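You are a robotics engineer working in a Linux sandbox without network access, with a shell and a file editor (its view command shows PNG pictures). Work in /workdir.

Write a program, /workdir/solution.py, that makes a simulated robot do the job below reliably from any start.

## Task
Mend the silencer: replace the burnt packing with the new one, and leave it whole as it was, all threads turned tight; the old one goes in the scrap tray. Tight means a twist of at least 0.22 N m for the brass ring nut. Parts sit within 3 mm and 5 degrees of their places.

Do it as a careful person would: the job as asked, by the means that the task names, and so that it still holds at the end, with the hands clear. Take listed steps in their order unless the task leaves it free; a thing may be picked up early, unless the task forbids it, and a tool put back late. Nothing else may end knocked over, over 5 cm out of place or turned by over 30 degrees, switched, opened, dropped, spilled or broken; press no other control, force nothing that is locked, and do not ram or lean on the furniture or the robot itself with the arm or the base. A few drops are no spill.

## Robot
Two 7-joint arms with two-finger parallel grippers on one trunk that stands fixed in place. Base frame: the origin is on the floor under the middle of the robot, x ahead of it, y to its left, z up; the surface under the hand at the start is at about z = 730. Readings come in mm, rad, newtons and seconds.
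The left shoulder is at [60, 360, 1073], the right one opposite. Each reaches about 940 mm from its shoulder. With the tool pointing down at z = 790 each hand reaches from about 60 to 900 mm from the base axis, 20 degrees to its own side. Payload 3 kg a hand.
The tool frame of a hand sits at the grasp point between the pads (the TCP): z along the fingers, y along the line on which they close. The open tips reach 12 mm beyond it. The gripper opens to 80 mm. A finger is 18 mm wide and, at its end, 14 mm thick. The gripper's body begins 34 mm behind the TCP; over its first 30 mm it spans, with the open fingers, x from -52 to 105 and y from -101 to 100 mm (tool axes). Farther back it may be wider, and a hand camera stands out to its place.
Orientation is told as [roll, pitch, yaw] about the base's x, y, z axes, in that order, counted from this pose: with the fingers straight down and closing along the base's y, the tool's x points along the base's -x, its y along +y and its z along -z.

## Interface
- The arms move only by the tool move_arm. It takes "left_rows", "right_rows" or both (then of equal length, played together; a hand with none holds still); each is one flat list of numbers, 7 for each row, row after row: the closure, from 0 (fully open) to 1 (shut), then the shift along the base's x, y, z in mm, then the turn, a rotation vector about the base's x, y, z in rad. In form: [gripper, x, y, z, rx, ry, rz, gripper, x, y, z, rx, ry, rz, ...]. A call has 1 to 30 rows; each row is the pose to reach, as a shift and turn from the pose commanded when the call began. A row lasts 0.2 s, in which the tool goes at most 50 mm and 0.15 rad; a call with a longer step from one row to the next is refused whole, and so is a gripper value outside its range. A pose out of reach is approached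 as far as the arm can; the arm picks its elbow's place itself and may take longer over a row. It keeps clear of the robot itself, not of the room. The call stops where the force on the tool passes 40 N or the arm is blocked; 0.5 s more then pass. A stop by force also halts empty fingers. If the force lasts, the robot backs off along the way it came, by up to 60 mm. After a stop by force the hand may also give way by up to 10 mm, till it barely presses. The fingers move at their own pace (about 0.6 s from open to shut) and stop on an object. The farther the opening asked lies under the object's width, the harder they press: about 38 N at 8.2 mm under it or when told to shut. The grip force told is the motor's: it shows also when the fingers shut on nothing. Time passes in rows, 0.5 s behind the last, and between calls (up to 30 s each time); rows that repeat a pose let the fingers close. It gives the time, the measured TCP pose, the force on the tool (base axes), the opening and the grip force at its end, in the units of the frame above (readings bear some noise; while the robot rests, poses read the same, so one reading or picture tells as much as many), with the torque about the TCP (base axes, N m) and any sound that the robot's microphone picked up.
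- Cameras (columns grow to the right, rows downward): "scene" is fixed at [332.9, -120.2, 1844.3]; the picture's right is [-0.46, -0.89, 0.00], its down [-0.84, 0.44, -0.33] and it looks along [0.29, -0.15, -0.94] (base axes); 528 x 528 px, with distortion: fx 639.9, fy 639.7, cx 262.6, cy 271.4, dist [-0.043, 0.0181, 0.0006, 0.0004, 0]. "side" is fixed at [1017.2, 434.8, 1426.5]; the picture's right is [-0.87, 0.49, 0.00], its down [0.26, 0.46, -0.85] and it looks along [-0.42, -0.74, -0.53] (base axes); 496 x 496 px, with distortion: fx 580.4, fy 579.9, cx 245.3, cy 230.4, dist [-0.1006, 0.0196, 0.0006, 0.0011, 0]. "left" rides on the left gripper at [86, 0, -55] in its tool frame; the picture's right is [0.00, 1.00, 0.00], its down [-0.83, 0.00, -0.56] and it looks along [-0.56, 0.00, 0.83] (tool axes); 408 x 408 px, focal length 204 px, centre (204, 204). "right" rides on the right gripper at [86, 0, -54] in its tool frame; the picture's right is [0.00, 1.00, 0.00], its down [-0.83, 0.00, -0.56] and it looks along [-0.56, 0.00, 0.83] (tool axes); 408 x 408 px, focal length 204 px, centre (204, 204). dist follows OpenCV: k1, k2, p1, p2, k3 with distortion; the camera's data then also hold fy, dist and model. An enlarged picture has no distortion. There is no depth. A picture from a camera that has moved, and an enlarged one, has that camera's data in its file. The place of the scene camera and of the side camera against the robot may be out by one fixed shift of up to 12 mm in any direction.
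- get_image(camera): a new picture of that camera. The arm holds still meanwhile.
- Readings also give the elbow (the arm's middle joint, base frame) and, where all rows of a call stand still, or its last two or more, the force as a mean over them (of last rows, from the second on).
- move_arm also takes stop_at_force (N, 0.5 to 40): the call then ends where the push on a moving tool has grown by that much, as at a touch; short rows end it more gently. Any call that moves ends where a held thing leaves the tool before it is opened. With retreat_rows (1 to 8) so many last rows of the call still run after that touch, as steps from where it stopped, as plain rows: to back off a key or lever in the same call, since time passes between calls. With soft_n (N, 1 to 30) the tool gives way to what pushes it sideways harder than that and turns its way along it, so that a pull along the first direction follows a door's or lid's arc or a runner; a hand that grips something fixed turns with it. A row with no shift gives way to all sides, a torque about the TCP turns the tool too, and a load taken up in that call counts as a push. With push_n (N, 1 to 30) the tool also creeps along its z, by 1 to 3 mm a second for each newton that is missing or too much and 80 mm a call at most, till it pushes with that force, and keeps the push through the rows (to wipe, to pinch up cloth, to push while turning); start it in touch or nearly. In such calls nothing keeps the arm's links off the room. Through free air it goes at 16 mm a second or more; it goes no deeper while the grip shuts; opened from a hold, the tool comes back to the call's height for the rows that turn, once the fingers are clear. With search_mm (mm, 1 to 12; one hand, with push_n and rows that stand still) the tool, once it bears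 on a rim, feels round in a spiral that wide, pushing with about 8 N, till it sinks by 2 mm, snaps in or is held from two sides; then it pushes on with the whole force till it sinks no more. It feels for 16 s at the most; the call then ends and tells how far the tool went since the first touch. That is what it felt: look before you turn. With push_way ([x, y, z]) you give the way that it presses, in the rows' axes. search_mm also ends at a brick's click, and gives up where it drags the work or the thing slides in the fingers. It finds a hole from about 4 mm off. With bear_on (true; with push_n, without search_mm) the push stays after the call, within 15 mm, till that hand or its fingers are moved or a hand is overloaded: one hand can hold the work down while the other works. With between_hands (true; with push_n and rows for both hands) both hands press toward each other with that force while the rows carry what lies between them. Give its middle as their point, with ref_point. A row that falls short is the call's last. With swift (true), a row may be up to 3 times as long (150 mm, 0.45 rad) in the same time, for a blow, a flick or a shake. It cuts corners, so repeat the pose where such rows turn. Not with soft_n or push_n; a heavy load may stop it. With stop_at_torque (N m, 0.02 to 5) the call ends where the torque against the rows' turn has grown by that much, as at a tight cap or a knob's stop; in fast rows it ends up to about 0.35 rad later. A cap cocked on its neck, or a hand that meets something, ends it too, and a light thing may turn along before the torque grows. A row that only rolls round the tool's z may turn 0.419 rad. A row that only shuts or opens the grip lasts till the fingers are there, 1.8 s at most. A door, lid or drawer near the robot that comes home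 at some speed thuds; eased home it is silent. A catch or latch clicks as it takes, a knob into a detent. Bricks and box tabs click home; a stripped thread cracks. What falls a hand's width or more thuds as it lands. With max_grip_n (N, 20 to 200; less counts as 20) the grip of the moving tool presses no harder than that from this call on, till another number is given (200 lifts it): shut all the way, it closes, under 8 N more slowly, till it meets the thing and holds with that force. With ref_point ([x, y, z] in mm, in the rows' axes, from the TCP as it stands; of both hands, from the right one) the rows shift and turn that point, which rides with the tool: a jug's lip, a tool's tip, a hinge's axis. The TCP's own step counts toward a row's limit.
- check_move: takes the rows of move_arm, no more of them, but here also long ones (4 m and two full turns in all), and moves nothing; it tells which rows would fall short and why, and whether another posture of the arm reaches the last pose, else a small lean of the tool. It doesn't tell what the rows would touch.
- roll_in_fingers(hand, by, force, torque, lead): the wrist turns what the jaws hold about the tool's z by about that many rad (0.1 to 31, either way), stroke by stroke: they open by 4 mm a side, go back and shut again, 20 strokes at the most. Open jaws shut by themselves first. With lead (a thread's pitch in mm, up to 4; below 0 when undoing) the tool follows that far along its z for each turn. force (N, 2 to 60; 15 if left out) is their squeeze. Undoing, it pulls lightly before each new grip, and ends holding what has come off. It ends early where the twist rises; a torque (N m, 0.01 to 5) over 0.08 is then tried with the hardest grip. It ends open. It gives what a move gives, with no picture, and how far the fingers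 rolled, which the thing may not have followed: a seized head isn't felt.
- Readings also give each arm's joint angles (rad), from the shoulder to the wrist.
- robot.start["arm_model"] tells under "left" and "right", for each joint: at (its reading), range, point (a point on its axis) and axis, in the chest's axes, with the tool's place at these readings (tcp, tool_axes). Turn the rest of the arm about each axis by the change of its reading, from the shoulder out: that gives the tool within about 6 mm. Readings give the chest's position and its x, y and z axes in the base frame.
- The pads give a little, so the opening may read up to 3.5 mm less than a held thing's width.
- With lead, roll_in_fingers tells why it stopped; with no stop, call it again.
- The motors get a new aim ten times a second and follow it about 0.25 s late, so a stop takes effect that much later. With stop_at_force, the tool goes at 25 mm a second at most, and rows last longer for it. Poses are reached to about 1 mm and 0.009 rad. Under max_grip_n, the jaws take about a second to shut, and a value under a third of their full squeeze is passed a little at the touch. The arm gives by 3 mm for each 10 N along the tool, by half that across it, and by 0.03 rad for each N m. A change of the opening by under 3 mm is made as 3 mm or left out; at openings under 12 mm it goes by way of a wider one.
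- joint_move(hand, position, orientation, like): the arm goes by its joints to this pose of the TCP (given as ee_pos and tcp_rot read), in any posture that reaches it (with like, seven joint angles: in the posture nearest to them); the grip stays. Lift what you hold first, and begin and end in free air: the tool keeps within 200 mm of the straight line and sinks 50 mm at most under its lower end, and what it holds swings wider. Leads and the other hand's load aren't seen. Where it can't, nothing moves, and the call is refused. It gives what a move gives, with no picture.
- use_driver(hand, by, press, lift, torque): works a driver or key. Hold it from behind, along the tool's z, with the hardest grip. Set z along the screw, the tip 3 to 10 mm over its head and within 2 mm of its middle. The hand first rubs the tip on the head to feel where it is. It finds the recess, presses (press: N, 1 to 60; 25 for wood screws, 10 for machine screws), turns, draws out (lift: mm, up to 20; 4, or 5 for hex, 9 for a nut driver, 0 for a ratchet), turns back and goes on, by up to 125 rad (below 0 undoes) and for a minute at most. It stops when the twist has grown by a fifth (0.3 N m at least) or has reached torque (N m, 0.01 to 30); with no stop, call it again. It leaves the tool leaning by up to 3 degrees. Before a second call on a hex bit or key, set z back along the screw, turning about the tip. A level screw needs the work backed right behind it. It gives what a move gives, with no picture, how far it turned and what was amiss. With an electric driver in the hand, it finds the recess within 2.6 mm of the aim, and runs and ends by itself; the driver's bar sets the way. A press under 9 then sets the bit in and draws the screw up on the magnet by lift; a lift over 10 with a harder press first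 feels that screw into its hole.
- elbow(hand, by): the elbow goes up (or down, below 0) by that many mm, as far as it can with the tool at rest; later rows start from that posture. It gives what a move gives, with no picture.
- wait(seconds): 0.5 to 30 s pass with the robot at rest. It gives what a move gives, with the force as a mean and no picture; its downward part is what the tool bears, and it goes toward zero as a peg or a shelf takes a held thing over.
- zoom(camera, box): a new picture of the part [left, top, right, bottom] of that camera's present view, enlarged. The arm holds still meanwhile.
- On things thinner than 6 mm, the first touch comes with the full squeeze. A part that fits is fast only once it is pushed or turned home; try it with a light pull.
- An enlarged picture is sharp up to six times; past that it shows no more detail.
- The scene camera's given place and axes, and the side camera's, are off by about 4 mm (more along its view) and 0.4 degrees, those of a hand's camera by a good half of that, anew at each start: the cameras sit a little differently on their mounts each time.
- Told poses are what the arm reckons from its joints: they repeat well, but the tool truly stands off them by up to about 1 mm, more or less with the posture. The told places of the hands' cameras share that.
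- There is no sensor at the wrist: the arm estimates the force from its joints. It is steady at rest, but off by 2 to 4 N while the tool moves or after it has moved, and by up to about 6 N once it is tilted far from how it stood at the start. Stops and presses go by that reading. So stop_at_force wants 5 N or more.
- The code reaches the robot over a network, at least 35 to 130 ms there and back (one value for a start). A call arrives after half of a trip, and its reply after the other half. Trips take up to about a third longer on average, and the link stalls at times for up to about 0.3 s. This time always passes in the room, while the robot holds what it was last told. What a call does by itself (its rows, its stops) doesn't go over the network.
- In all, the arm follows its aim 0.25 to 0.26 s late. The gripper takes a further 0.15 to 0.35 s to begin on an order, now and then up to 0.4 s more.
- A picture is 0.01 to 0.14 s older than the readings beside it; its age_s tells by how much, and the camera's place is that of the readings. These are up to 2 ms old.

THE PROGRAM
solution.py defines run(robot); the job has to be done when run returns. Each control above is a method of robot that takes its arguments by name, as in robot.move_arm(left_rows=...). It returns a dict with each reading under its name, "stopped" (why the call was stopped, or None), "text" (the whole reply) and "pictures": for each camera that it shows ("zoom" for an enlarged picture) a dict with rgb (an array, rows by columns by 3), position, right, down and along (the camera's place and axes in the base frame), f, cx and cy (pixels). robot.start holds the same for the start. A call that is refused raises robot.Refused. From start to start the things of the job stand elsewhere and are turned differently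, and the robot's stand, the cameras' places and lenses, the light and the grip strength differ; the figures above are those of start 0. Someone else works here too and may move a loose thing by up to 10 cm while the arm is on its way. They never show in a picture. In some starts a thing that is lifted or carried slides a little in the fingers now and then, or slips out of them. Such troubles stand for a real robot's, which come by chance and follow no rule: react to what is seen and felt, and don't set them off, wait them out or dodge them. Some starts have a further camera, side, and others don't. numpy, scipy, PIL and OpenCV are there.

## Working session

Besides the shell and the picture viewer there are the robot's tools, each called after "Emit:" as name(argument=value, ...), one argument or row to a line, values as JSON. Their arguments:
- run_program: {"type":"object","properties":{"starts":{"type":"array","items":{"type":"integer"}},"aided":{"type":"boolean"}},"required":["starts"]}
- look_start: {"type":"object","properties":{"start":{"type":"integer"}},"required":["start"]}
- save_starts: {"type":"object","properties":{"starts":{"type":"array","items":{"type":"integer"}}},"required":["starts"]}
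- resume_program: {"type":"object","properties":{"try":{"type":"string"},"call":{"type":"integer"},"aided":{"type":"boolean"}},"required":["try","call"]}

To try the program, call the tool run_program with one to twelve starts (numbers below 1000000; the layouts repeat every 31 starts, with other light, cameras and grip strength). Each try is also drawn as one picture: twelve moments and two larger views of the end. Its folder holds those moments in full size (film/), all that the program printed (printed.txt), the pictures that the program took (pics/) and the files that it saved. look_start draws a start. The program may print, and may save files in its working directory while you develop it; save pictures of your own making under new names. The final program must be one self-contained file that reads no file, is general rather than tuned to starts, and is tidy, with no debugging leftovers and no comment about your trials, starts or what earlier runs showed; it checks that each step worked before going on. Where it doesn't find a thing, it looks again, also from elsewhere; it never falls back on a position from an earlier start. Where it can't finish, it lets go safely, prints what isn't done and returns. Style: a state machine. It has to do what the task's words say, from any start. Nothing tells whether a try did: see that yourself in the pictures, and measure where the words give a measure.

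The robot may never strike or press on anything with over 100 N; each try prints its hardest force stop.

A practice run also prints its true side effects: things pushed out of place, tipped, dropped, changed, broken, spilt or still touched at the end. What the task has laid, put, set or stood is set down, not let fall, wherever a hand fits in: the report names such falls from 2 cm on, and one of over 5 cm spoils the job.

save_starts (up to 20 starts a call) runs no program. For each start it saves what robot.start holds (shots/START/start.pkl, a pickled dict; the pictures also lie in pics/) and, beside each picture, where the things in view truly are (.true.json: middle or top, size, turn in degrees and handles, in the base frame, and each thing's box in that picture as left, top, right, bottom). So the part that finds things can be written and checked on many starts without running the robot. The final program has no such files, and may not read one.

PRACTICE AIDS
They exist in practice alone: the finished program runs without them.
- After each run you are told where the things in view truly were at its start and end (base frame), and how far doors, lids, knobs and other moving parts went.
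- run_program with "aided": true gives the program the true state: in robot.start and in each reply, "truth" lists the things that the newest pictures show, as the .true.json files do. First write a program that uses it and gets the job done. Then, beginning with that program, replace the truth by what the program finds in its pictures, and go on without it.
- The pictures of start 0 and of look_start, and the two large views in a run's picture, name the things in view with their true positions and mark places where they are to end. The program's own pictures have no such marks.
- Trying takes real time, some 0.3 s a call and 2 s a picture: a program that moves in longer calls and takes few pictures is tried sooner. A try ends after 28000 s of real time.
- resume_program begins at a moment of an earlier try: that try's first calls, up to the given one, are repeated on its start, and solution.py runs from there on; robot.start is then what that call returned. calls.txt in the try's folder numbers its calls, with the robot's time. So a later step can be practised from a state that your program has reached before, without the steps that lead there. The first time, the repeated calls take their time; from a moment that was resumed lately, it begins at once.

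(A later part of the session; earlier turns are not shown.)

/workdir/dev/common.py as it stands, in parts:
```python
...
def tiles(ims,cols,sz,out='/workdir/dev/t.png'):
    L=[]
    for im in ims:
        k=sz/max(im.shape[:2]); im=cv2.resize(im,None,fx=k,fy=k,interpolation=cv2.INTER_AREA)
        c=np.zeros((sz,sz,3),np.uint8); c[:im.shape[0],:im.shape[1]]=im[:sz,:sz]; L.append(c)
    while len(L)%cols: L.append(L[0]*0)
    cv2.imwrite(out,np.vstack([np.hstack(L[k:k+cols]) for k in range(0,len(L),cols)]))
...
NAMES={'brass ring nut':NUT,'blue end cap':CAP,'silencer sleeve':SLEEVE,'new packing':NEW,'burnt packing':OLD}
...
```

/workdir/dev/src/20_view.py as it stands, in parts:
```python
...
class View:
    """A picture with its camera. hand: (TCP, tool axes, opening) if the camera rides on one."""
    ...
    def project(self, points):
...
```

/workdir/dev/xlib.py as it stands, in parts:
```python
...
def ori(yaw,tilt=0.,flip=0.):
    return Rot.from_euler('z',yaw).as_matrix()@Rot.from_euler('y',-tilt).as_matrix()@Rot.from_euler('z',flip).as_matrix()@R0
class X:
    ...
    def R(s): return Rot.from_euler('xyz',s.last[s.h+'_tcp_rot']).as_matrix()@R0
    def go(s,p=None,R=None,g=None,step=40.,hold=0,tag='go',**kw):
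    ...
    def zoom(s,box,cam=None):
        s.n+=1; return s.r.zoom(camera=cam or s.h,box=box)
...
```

View /workdir/dev/t.png

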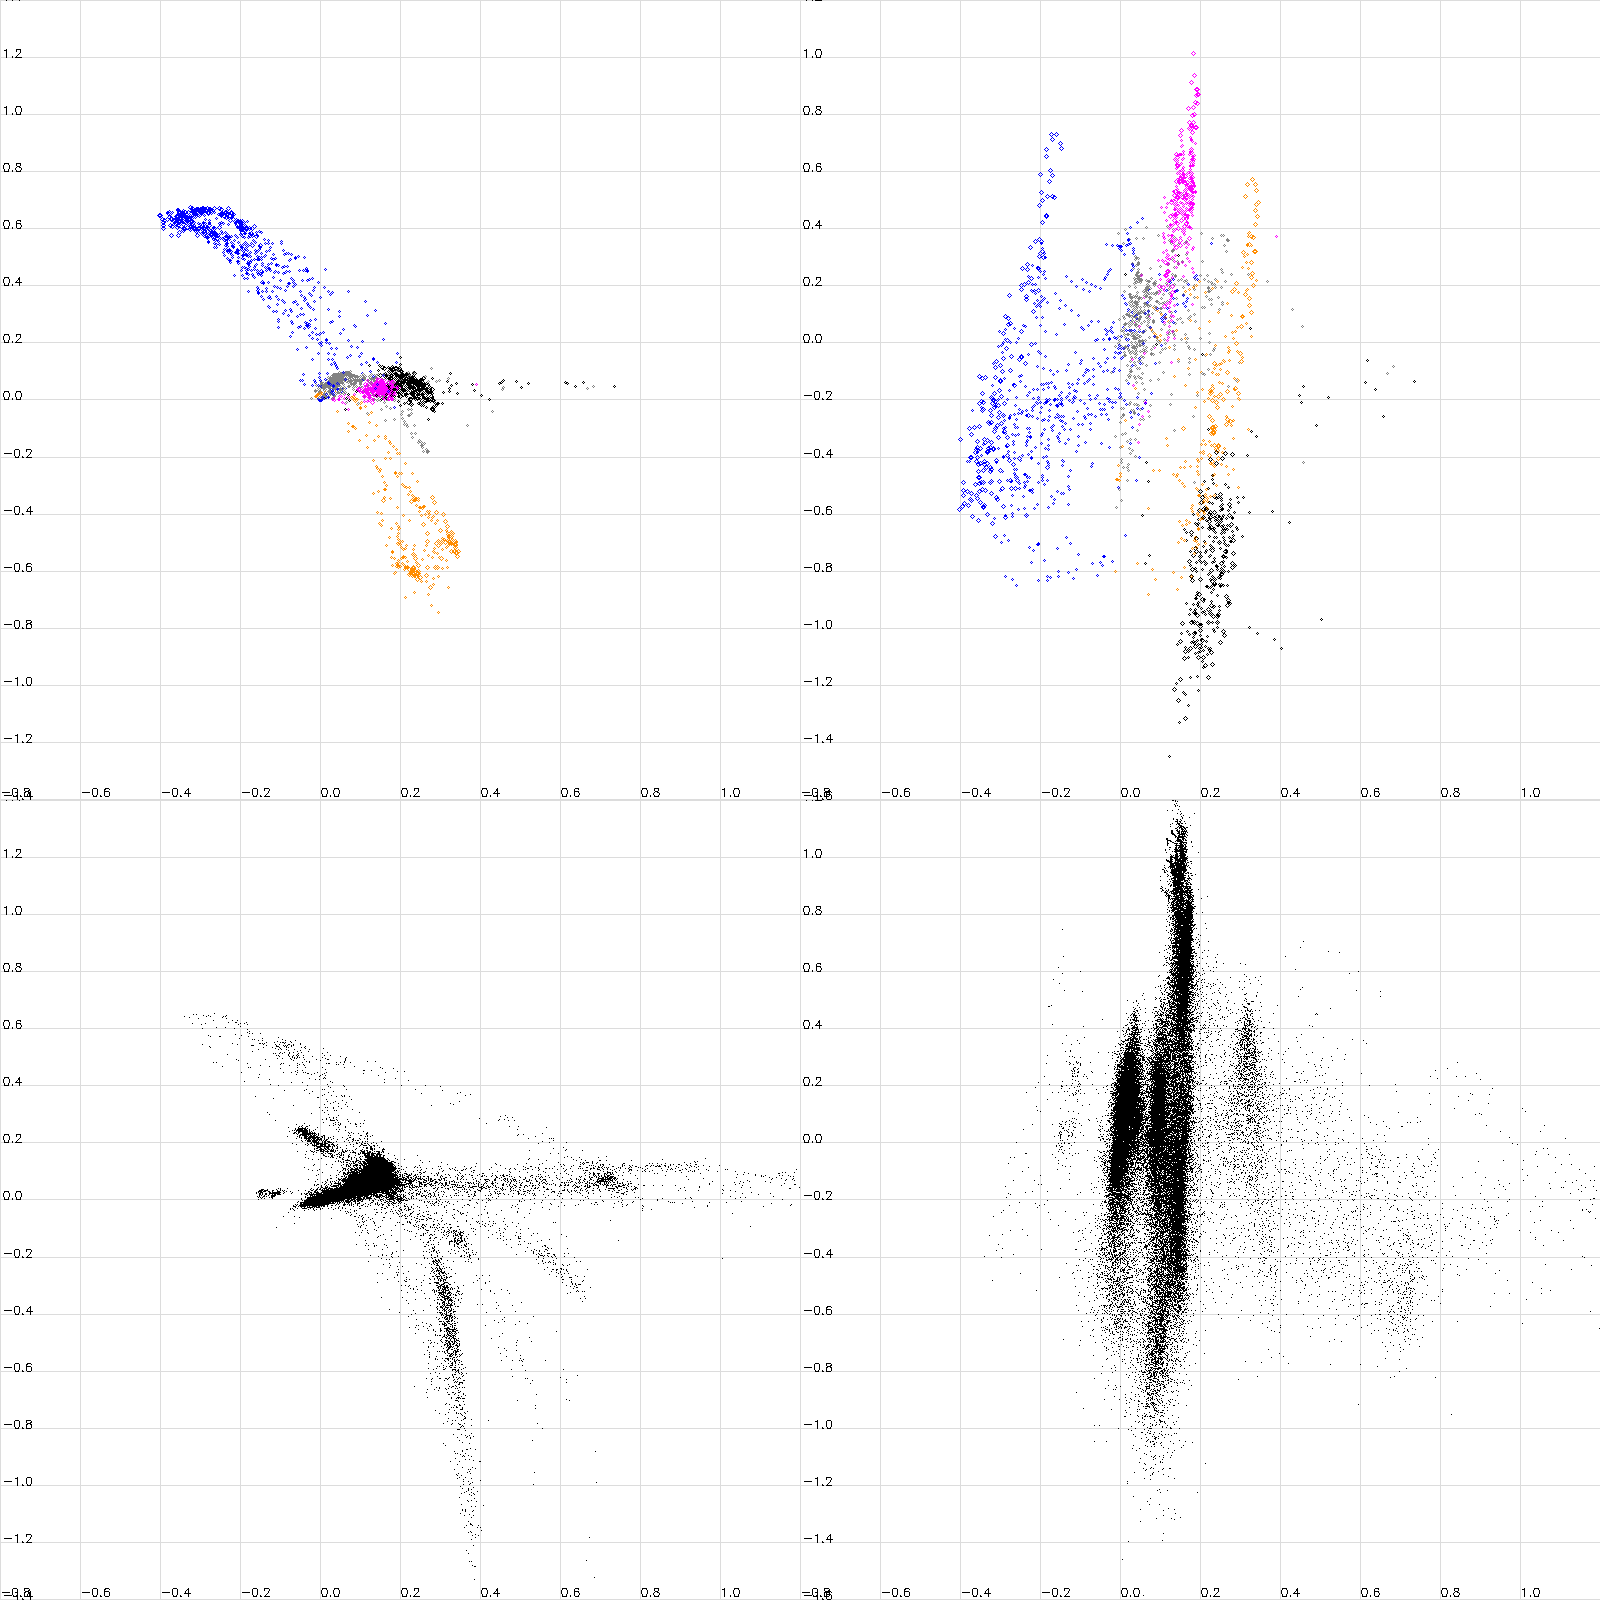

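```bash
cd /workdir/dev; ls ../runs/011_start0 ../runs/011_start0/pics | head -30; cat e7.py; python3 - <<'E'
from common import *
d=pickle.load(open('/workdir/shots/0/start.pkl','rb'))
print(json.dumps(d['arm_model']['right'])[:1500])
print({k:(v if k!='rgb' else v.shape) for k,v in d['pictures']['right'].items()})
E
```

```text
../runs/011_start0:
calls.txt
film
film.png
pics
printed.txt
solution.py

../runs/011_start0/pics:
204_right.json
204_right.png
208_right.json
208_right.png
def run(robot):
    x=X(robot,'right'); x.g=0.3
    c=np.array([760,-255,0.])
    def yaw():
        return [t['yaw'] for t in x.truth if 'nut' in t['name']],[t['centre'][2] for t in x.truth if 'nut' in t['name']]
    import io,contextlib
    def q(f,*a,**k):
        with contextlib.redirect_stdout(io.StringIO()): return f(*a,**k)
    def st(tag,r): print(tag,'rot',r['right_tcp_rot'][2],'Tz',r['right_wrist_torque'][2],'w',r['right_width'],r['right_finger_force'],yaw(),r['stopped'],[l for l in r['text'].split('\n') if 'heard' in l])
    q(x.go,c+[0,0,960],ori(1.5),g=0.3); q(x.go,c+[0,0,924.5],ori(1.5),step=10); q(x.go,c+[0,0,924.5],ori(1.5)); x.pic()
    # empty baseline
    for k in range(3): st('empty',q(x.go,None,ori(1.5-0.05*(k+1)),hold=2))
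    st('grip',q(x.grip,1,max_grip_n=200))
    for k in range(14):
        r=x.note(robot.move_arm(right_rows=[1,0,0,0,0,0,-0.03,1,0,0,0,0,0,-0.06]+[1,0,0,0,0,0,-0.06]*2),'') if 0 else robot.move_arm(right_rows=[1,0,0,0,0,0,-0.03,1,0,0,0,0,0,-0.06]+[1,0,0,0,0,0,-0.06]*2)
        x.truth=r['truth']; x.last=r; st('turn',r)
    st('open',q(x.grip,0.3))
    print([k for k in r.keys() if k.startswith('right')])
{"at": [-0.02217, -0.22113, -0.00785, 2.2246, -0.00314, 1.13795, -0.02897], "range": [[-2.86234, 2.86234], [-1.72788, 1.72788], [-2.86234, 2.86234], [0.10472, 3.03687], [-2.86234, 2.86234], [-0.57596, 3.12414], [-3.64774, 2.07694]], "point": [[60.0, -360.0, 0.0], [60.0, -360.0, 0.0], [-9.3, -358.5, 308.3], [71.2, -360.9, 326.4], [454.2, -372.2, 240.3], [454.2, -372.2, 240.3], [542.2, -374.8, 133.3]], "axis": [[0.0, 0.0, 1.0], [0.0222, 0.9998, 0.0], [-0.2192, 0.0049, 0.9757], [0.0299, 0.9996, 0.0017], [0.9074, -0.0264, -0.4193], [0.0285, 0.9996, -0.0011], [0.0, -0.0012, -1.0]], "slides": [false, false, false, false, false, false, false], "tcp": [542.2, -374.9, 33.3], "tool_axes": [[-1.0, -0.0004, 0.0], [-0.0004, 1.0, -0.0012], [0.0, -0.0012, -1.0]]}
{'position': array([ 456.7, -375.6, 1160.7]), 'right': array([-4.0e-04,  1.0e+00, -1.5e-03]), 'down': array([0.8274, 0.0012, 0.5616]), 'along': array([ 0.5616, -0.0009, -0.8274]), 'f': 204.1, 'cx': 204.0, 'cy': 204.0, 'age_s': 0.022, 'rgb': (408, 408, 3)}
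```

```bash
cd /workdir/dev; cat > e8.py <<'E'
def run(robot):
    x=X(robot,'right'); o=X(robot,'left')
    import io,contextlib
    L=[]
    with contextlib.redirect_stdout(io.StringIO()):
        o.go([450,200,1150])
        for yaw,tilt in((0,0),(1.0,0),(-0.5,0),(2.4,0),(-2.0,0)):
            x.go([560,-100,1010],ori(yaw,tilt)); x.go([560,-100,1010],ori(yaw,tilt))
            c=robot.start['pictures']['side']; d=np.array([560,-100,1100])-c['position']
            u=c['cx']+c['f']*(d@c['right'])/(d@c['along']); v=c['cy']+c['f']*(d@c['down'])/(d@c['along'])
            r=x.zoom([u-110,v-110,u+110,v+110],'side'); L.append(dict(pic=r['pictures']['zoom'],p=x.p,R=x.R))
    pickle.dump(L,open('hand.pkl','wb'))
    def chk(p,R):
        d=np.array(p)-x.p; w=Rot.from_matrix(R@x.R.T).as_rotvec()
        r=robot.check_move(right_rows=[0.,*map(float,d),*map(float,w)]); print({k:v for k,v in r.items() if k!='pictures'})
    with contextlib.redirect_stdout(io.StringIO()): x.go([560,-250,1010],ori(0,0))
    chk([760,-255,907],ori(0,1.57)); chk([760,-255,907],ori(0.8,1.57)); chk([760,-255,907],ori(0,1.2)); chk([1000,-255,907],ori(0,0)); chk([600,-255,807],ori(0,0))
E
cat xlib.py e8.py > ../solution.py
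```

```text
(no output)
```

Emit:
run_program(
  starts=[0],
  aided=true,
)

```text
start 0: the program ran to its end; ended at 38 s after 24 calls; force stops 0; side effects: none; picture: runs/012_start0/film.png
truly, at the start (base frame, mm): new packing middle [776.0, -177.0, 786.0], turned -21.0 degrees; silencer sleeve middle [760.0, -255.0, 832.0], turned -90.0 degrees; blue end cap middle [760.0, -255.0, 900.0], turned -90.0 degrees; brass ring nut middle [760.0, -255.0, 918.0], turned -90.0 degrees; scrap tray top [605.0, -138.0, 734.0], turned -90.0 degrees; large white bulb middle [580.0, 133.0, 757.0], turned -90.0 degrees; small orange bulb middle [580.0, 85.0, 754.0], turned -90.0 degrees; small orange bulb middle [580.0, 37.0, 754.0], turned -90.0 degrees; wide red lens middle [695.0, 0.0, 757.0], turned -90.0 degrees; round orange lens middle [605.0, 250.0, 754.0], turned -90.0 degrees; red reflector button middle [660.0, 93.0, 737.0], turned -90.0 degrees; bulb rack middle [580.0, 85.0, 737.0], turned -90.0 degrees; chrome reflector bowl middle [670.0, 165.0, 741.0], turned -90.0 degrees; round orange lens middle [705.0, 250.0, 754.0], turned -90.0 degrees; black lamp housing middle [785.0, 115.0, 744.0], turned -90.0 degrees; scrap tray middle [605.0, -138.0, 747.0], turned -90.0 degrees
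truly, at the end (base frame, mm): new packing middle [776.0, -177.0, 786.0], turned -21.0 degrees; silencer sleeve middle [760.0, -255.0, 832.0], turned -90.0 degrees; blue end cap middle [760.0, -255.0, 900.0], turned -90.0 degrees; brass ring nut middle [760.0, -255.0, 918.0], turned -90.0 degrees; scrap tray top [605.0, -138.0, 734.0], turned -90.0 degrees; scrap tray middle [605.0, -138.0, 747.0], turned -90.0 degrees; wide red lens middle [695.0, 0.0, 757.0], turned -90.0 degrees; small orange bulb middle [580.0, 37.0, 754.0], turned -90.0 degrees; large white bulb middle [580.0, 133.0, 757.0], turned -90.0 degrees; round orange lens middle [605.0, 250.0, 754.0], turned -90.0 degrees; small orange bulb middle [580.0, 85.0, 754.0], turned -90.0 degrees; bulb rack middle [580.0, 85.0, 737.0], turned -90.0 degrees
0]}, {'name': 'small orange bulb', 'centre': [580.0, 37.0, 754.0], 'size': [19.0, 19.0, 40.0], 'yaw': -90.0, 'tilt': 0, 'foot_top_z': [734.0, 774.0]}, {'name': 'large white bulb', 'centre': [580.0, 133.0, 757.0], 'size': [25.0, 25.0, 46.0], 'yaw': -90.0, 'tilt': 0, 'foot_top_z': [734.0, 780.0]}, {'name': 'round orange lens', 'centre': [605.0, 250.0, 754.0], 'size': [54.0, 54.0, 48.0], 'yaw': -90.0, 'tilt': 0, 'foot_top_z': [730.0, 777.0]}, {'name': 'small orange bulb', 'centre': [580.0, 85.0, 754.0], 'size': [19.0, 19.0, 40.0], 'yaw': -90.0, 'tilt': 0, 'foot_top_z': [734.0, 774.0]}, {'name': 'bulb rack', 'centre': [580.0, 85.0, 737.0], 'size': [136.0, 36.0, 14.0], 'yaw': -90.0, 'tilt': 0, 'foot_top_z': [730.0, 744.0]}]}
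{'stopped': None, 'text': 'every row is in reach', 'every row is in reach': '', 'truth': [{'name': 'new packing', 'centre': [776.0, -177.0, 786.0], 'size': [50.0, 50.0, 112.0], 'yaw': -21.0, 'tilt': 0, 'foot_top_z': [730.0, 842.0]}, {'name': 'silencer sleeve', 'centre': [760.0, -255.0, 832.0], 'size': [57.0, 57.0, 130.0], 'yaw': -90.0, 'tilt': 0, 'foot_top_z': [767.0, 897.0]}, {'name': 'blue end cap', 'centre': [760.0, -255.0, 900.0], 'size': [57.0, 57.0, 22.0], 'yaw': -90.0, 'tilt': 0, 'foot_top_z': [889.0, 911.0]}, {'name': 'brass ring nut', 'centre': [760.0, -255.0, 918.0], 'size': [36.0, 36.0, 14.0], 'yaw': -90.0, 'tilt': 0, 'foot_top_z': [911.0, 925.0]}, {'name': 'scrap tray', 'top': [605.0, -138.0, 734.0], 'size': [100.0, 150.0], 'yaw': -90.0}, {'name': 'scrap tray', 'centre': [605.0, -138.0, 747.0], 'size': [110.0, 160.0, 35.0], 'yaw': -90.0, 'tilt': 0, 'foot_top_z': [730.0, 765.0]}, {'name': 'wide red lens', 'centre': [695.0, 0.0, 757.0], 'size': [92.0, 58.0, 54.0], 'yaw': -90.0, 'tilt': 0, 'foot_top_z': [730.0, 783.0]}, {'name': 'small orange bulb', 'centre': [580.0, 37.0, 754.0], 'size': [19.0, 19.0, 40.0], 'yaw': -90.0, 'tilt': 0, 'foot_top_z': [734.0, 774.0]}, {'name': 'large white bulb', 'centre': [580.0, 133.0, 757.0], 'size': [25.0, 25.0, 46.0], 'yaw': -90.0, 'tilt': 0, 'foot_top_z': [734.0, 780.0]}, {'name': 'round orange lens', 'centre': [605.0, 250.0, 754.0], 'size': [54.0, 54.0, 48.0], 'yaw': -90.0, 'tilt': 0, 'foot_top_z': [730.0, 777.0]}, {'name': 'small orange bulb', 'centre': [580.0, 85.0, 754.0], 'size': [19.0, 19.0, 40.0], 'yaw': -90.0, 'tilt': 0, 'foot_top_z': [734.0, 774.0]}, {'name': 'bulb rack', 'centre': [580.0, 85.0, 737.0], 'size': [136.0, 36.0, 14.0], 'yaw': -90.0, 'tilt': 0, 'foot_top_z': [730.0, 744.0]}]}
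```

```bash
cd /workdir/dev; cut -c1-420 ../runs/012_start0/printed.txt | sed 's/.truth.*//' ; python3 - <<'E'
from common import *
L=pickle.load(open('/workdir/runs/012_start0/hand.pkl','rb'))
ims=[]
B=[((-10,40,-12),(10,54,12)),((-10,-54,-12),(10,-40,12)),((-32,-101,-100),(32,101,-34)),((-52,-25,-80),(105,25,-34))]
for l in L:
    v=View(l['pic']); im=cv2.resize(v.rgb[:,:,::-1],None,fx=2,fy=2,interpolation=cv2.INTER_CUBIC)
    for lo,hi in B:
        C=np.array([[(lo,hi)[i][0],(lo,hi)[j][1],(lo,hi)[k][2]] for i in(0,1) for j in(0,1) for k in(0,1)],float)
        px=(v.project(C@l['R'].T+l['p'])*2).astype(int)
        for a in range(8):
            for b in (1,2,4):
                if not a&b: cv2.line(im,tuple(map(int,px[a])),tuple(map(int,px[a|b])),(0,0,255),1)
    ims.append(im)
tiles(ims,3,650)
E
```

```text
{'stopped': None, 'text': 'right hand would fall short: row 1 (row 1: joint 5, 7 at its end (1 is at the shoulder); short by 42.0 mm and 0.297 rad; another posture of the arm reaches the last pose)', 'right hand would fall short': 'row 1 (row 1: joint 5, 7 at its end (1 is at the shoulder); short by 42.0 mm and 0.297 rad; another posture of the arm reaches the last pose)', 
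{'stopped': None, 'text': 'every row is in reach', 'every row is in reach': '', 
{'stopped': None, 'text': 'every row is in reach', 'every row is in reach': '', 
{'stopped': None, 'text': 'right hand would fall short: row 1 (row 1: the arm is stretched; short by 149.0 mm and 0.0 rad; no clear posture reaches the last pose from here)', 'right hand would fall short': 'row 1 (row 1: the arm is stretched; short by 149.0 mm and 0.0 rad; no clear posture reaches the last pose from here)', 
{'stopped': None, 'text': 'every row is in reach', 'every row is in reach': '', 
```

View /workdir/dev/t.png

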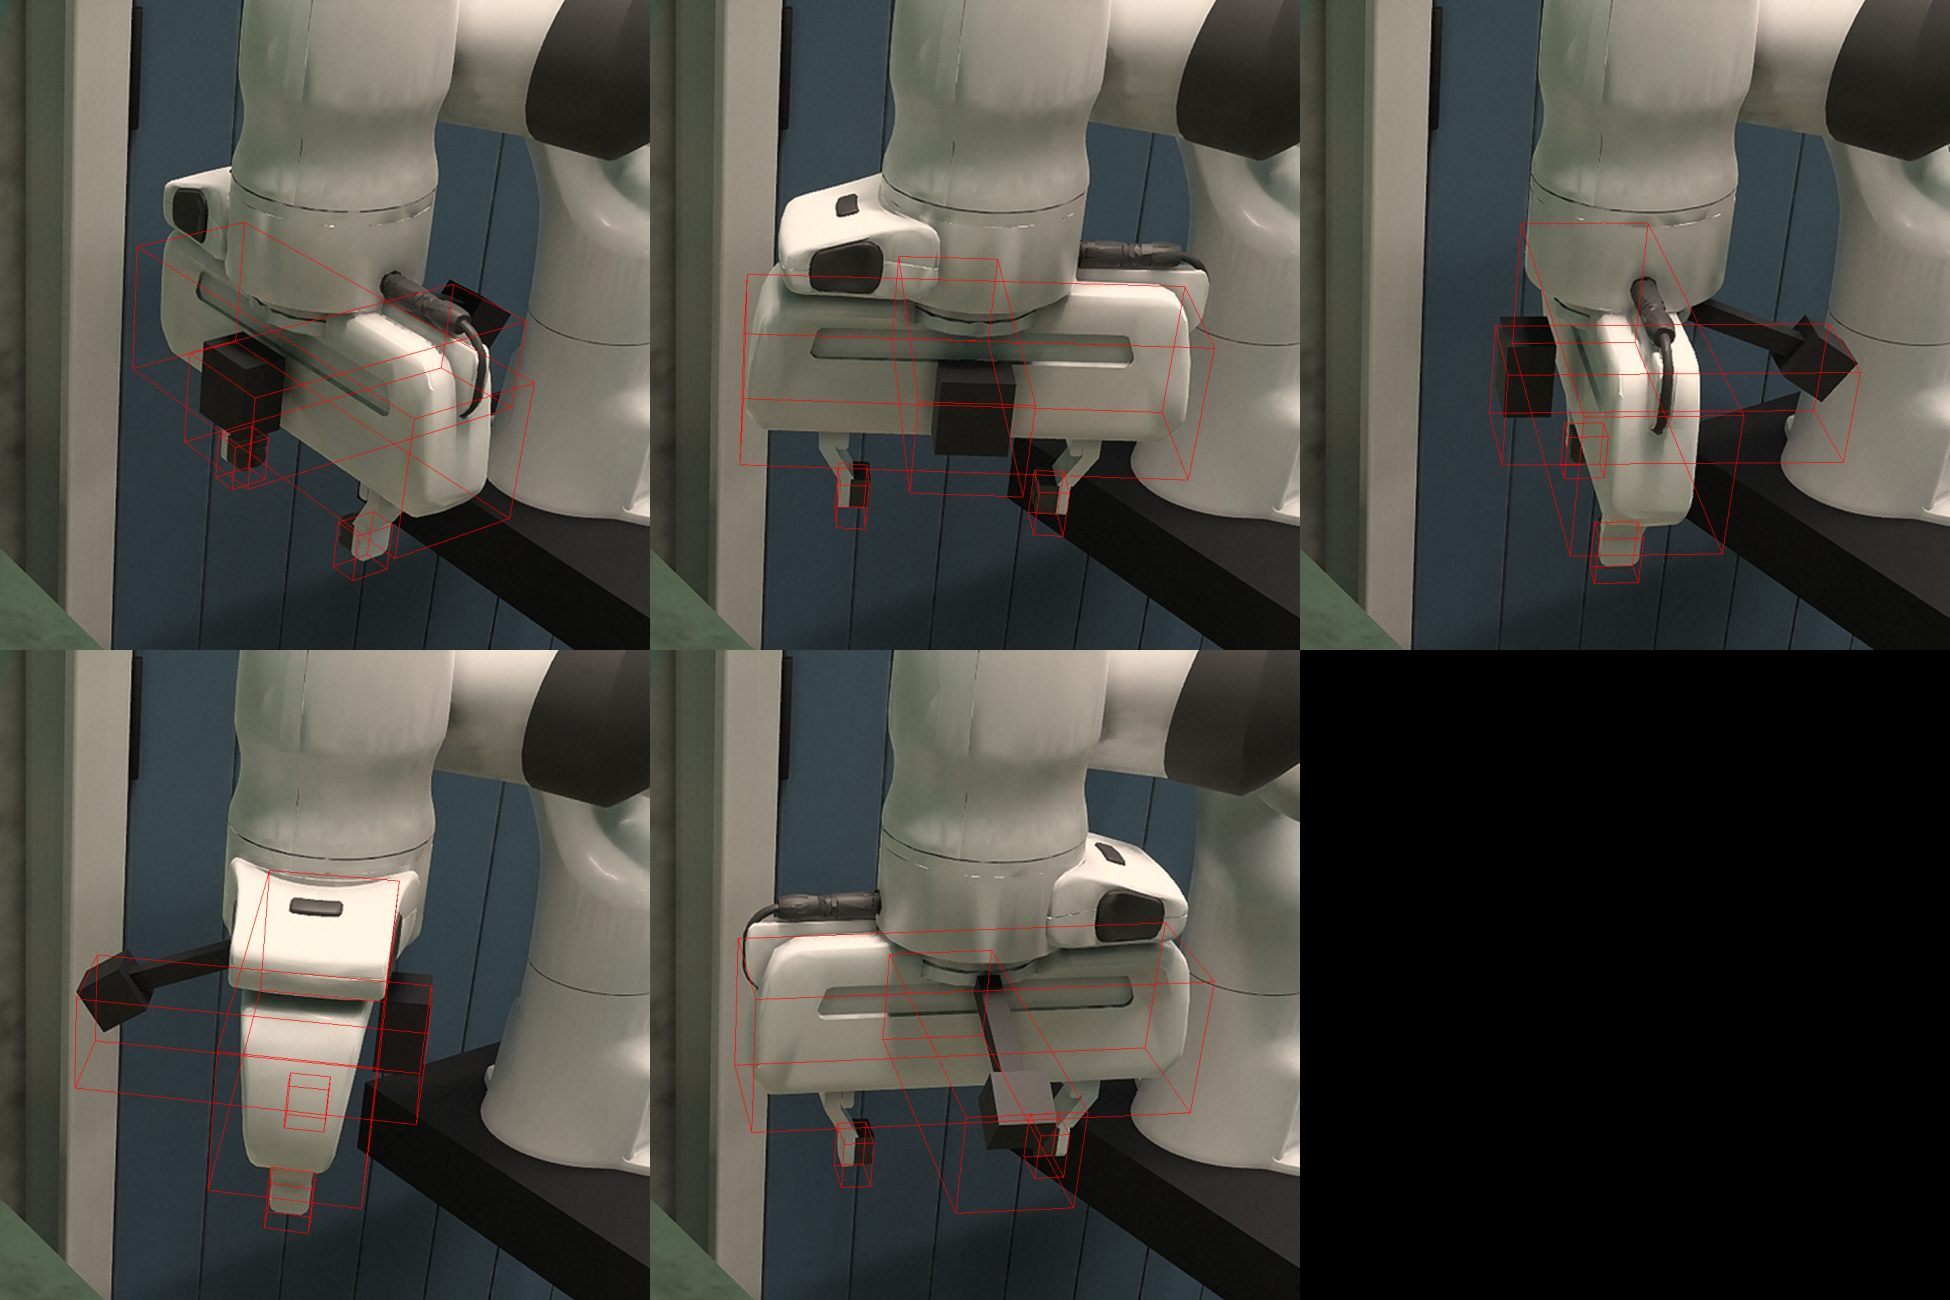

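```bash
cd /workdir/dev; python3 - <<'E'
from common import *
S={}
for s in range(40):
    for f in glob.glob(f'/workdir/shots/{s}/pics/*.true.json'):
        for t in json.load(open(f)):
            if t['name'] in NAMES or t['name']=='scrap tray':
                S.setdefault(t['name'],set()).add((tuple(t['size']),tuple(t.get('foot_top_z',()))))
for k,v in S.items(): print(k,v)
for s in range(0,31):
    d=pickle.load(open(f'/workdir/shots/{s}/start.pkl','rb'))
    print(s,list(d['pictures']),d['pictures']['scene']['position'].round(),d['left_ee_pos'],d['right_ee_pos'],d['left_tcp_rot'][2],d['right_tcp_rot'][2],d['chest position'], d['pictures']['left']['rgb'].shape[0],round(d['pictures']['left']['f']))
E
```

```text
Traceback (most recent call last):
  File "<stdin>", line 6, in <module>
TypeError: string indices must be integers, not 'str'
```

```bash
cd /workdir/dev; cat >> common.py <<'E'
def truths(s):
    out={}
    for f in glob.glob(f'/workdir/shots/{s}/pics/*.true.json'):
        d=json.load(open(f))
        for t in (d if isinstance(d,list) else d['things']):
            out[t['name']+('' if 'centre' in t else ' top')]=t
    return out
def start(s): return pickle.load(open(f'/workdir/shots/{s}/start.pkl','rb'))
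E
python3 - <<'E'
from common import *
S={}
for s in range(40):
    for n,t in truths(s).items():
        if t['name'] in NAMES or t['name']=='scrap tray':
            S.setdefault(t['name'],set()).add((tuple(t['size']),tuple(t.get('foot_top_z',()))))
for k,v in S.items(): print(k,v)
for s in range(0,31):
    d=start(s)
    print(s,len(d['pictures']),d['pictures']['scene']['position'].round(),np.round(d['left_ee_pos']),np.round(d['right_ee_pos']),d['left_tcp_rot'][2],d['right_tcp_rot'][2],d['chest position'][2], d['pictures']['left']['rgb'].shape[0],round(d['pictures']['left']['f']),truths(s)['brass ring nut']['centre'][:2],truths(s)['new packing']['centre'][:2])
E
```

```text
new packing {((50.0, 50.0, 112.0), (730.0, 842.0))}
silencer sleeve {((57.0, 57.0, 130.0), (767.0, 897.0))}
blue end cap {((57.0, 57.0, 22.0), (889.0, 911.0))}
brass ring nut {((36.0, 36.0, 14.0), (911.0, 925.0))}
scrap tray {((110.0, 160.0, 35.0), (730.0, 765.0)), ((100.0, 150.0), ())}
0 4 [ 333. -120. 1844.] [ 626.  111. 1134.] [ 542. -375. 1106.] 0.0 0.0 1073.0 408 204 [760.0, -255.0] [776.0, -177.0]
1 4 [ 292. -327. 2165.] [ 334.   30. 1175.] [ 368. -431. 1154.] -0.002 0.0 1073.1 408 204 [760.0, -305.0] [814.0, -415.0]
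2 4 [ 521.   45. 1839.] [ 496.  441. 1206.] [ 650. -102. 1134.] 0.0 0.002 1073.0 408 204 [788.0, 286.0] [755.0, 174.0]
3 4 [ 431. -201. 1836.] [ 597.   82. 1197.] [ 456. -388. 1186.] 0.0 0.0 1073.1 408 204 [760.0, -255.0] [722.0, -114.0]
4 4 [ 539.   64. 1818.] [ 448.  526. 1166.] [ 484.   20. 1128.] 0.0 0.0 1072.8 408 204 [753.0, 322.0] [659.0, 411.0]
5 4 [ 450.  -61. 1784.] [ 582.   -7. 1126.] [ 431. -415. 1179.] 0.0 0.0 1072.8 408 204 [760.0, -305.0] [805.0, -169.0]
6 4 [ 397. -277. 1834.] [ 485.   -7. 1199.] [ 411. -346. 1128.] 0.0 0.003 1073.1 408 204 [760.0, -305.0] [788.0, -134.0]
7 4 [ 385. -374. 1786.] [ 560.   43. 1150.] [ 502. -360. 1114.] 0.0 0.0 1073.2 408 204 [760.0, -255.0] [857.0, -289.0]
8 4 [ 395.   59. 1800.] [ 408.  436. 1114.] [ 552.  -14. 1216.] 0.0 0.0 1073.0 408 204 [753.0, 322.0] [676.0, 468.0]
9 4 [ 563.  -78. 1879.] [ 476.  458. 1190.] [ 540.  -80. 1159.] 0.0 0.0 1073.0 408 204 [824.0, 251.0] [880.0, 170.0]
10 4 [ 351.  -65. 1794.] [ 597.   57. 1183.] [ 515. -385. 1215.] 0.0 0.0 1072.9 408 204 [760.0, -305.0] [832.0, -103.0]
11 4 [ 313. -174. 1817.] [ 335.   29. 1143.] [ 463. -446. 1170.] 0.0 0.0 1073.0 408 204 [760.0, -305.0] [830.0, -159.0]
12 4 [ 350. -196. 1840.] [ 484.   28. 1162.] [ 384. -399. 1156.] -0.002 0.002 1073.0 408 204 [760.0, -305.0] [778.0, -153.0]
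13 4 [ 252. -253. 1788.] [ 333.   46. 1143.] [ 441. -421. 1184.] 0.0 0.0 1073.0 408 204 [760.0, -305.0] [762.0, -181.0]
14 4 [ 445. -181. 1814.] [ 594.   -8. 1142.] [ 520. -418. 1121.] 0.0 0.0 1073.0 408 204 [760.0, -305.0] [828.0, -189.0]
15 4 [ 340. -436. 1810.] [ 526.   20. 1154.] [ 356. -374. 1127.] 0.0 -0.002 1072.9 408 204 [760.0, -305.0] [827.0, -215.0]
16 4 [ 322. -279. 1754.] [ 484.   32. 1122.] [ 401. -394. 1110.] 0.0 0.0 1073.1 408 204 [760.0, -255.0] [890.0, -168.0]
17 4 [ 246. -154. 2080.] [ 514.    6. 1124.] [ 426. -331. 1144.] 0.0 -0.002 1072.9 408 204 [760.0, -255.0] [683.0, -263.0]
18 4 [ 431. -117. 1846.] [ 553.   87. 1166.] [ 511. -380. 1204.] 0.0 0.0 1073.0 408 204 [760.0, -255.0] [798.0, -58.0]
19 4 [ 537. -162. 1810.] [ 471.  497. 1180.] [ 333.   46. 1163.] 0.002 0.0 1073.0 408 204 [753.0, 322.0] [667.0, 426.0]
20 4 [ 332. -230. 1787.] [ 484.   20. 1163.] [ 557. -419. 1108.] 0.0 0.0 1073.0 408 204 [760.0, -305.0] [809.0, -102.0]
21 4 [ 195. -169. 2139.] [ 476.   94. 1175.] [ 498. -472. 1144.] 0.0 0.0 1073.1 408 204 [760.0, -255.0] [800.0, -80.0]
22 4 [ 368. -283. 1824.] [ 523.   -3. 1183.] [ 441. -469. 1113.] 0.0 -0.002 1072.9 408 204 [760.0, -305.0] [850.0, -244.0]
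23 4 [ 350. -307. 1800.] [ 485.   13. 1108.] [ 412. -340. 1113.] 0.0 0.0 1073.0 408 204 [760.0, -305.0] [824.0, -204.0]
24 4 [ 333. -266. 1824.] [ 484.   31. 1191.] [ 480. -365. 1216.] 0.0 0.002 1072.9 408 204 [760.0, -305.0] [795.0, -191.0]
25 4 [ 314. -249. 1759.] [ 597.   30. 1121.] [ 389. -368. 1188.] 0.0 0.002 1073.1 408 204 [760.0, -255.0] [850.0, -122.0]
26 4 [ 543. -108. 1835.] [ 393.  508. 1133.] [ 334.   35. 1178.] 0.0 0.0 1072.9 408 204 [753.0, 322.0] [642.0, 472.0]
27 4 [ 441. -123. 1820.] [ 530.    3. 1214.] [ 447. -406. 1156.] 0.0 -0.002 1073.0 408 204 [760.0, -305.0] [850.0, -319.0]
28 4 [ 174. -112. 2131.] [ 555.   31. 1143.] [ 436. -458. 1173.] 0.002 0.0 1073.0 408 204 [760.0, -305.0] [788.0, -124.0]
29 4 [ 308.  271. 1769.] [ 421.  397. 1160.] [ 549.   44. 1172.] -0.004 0.0 1073.0 408 204 [788.0, 286.0] [709.0, 377.0]
30 4 [ 357. -261. 1743.] [ 597.   26. 1192.] [ 519. -392. 1128.] -0.002 0.0 1073.1 408 204 [760.0, -255.0] [851.0, -91.0]
```

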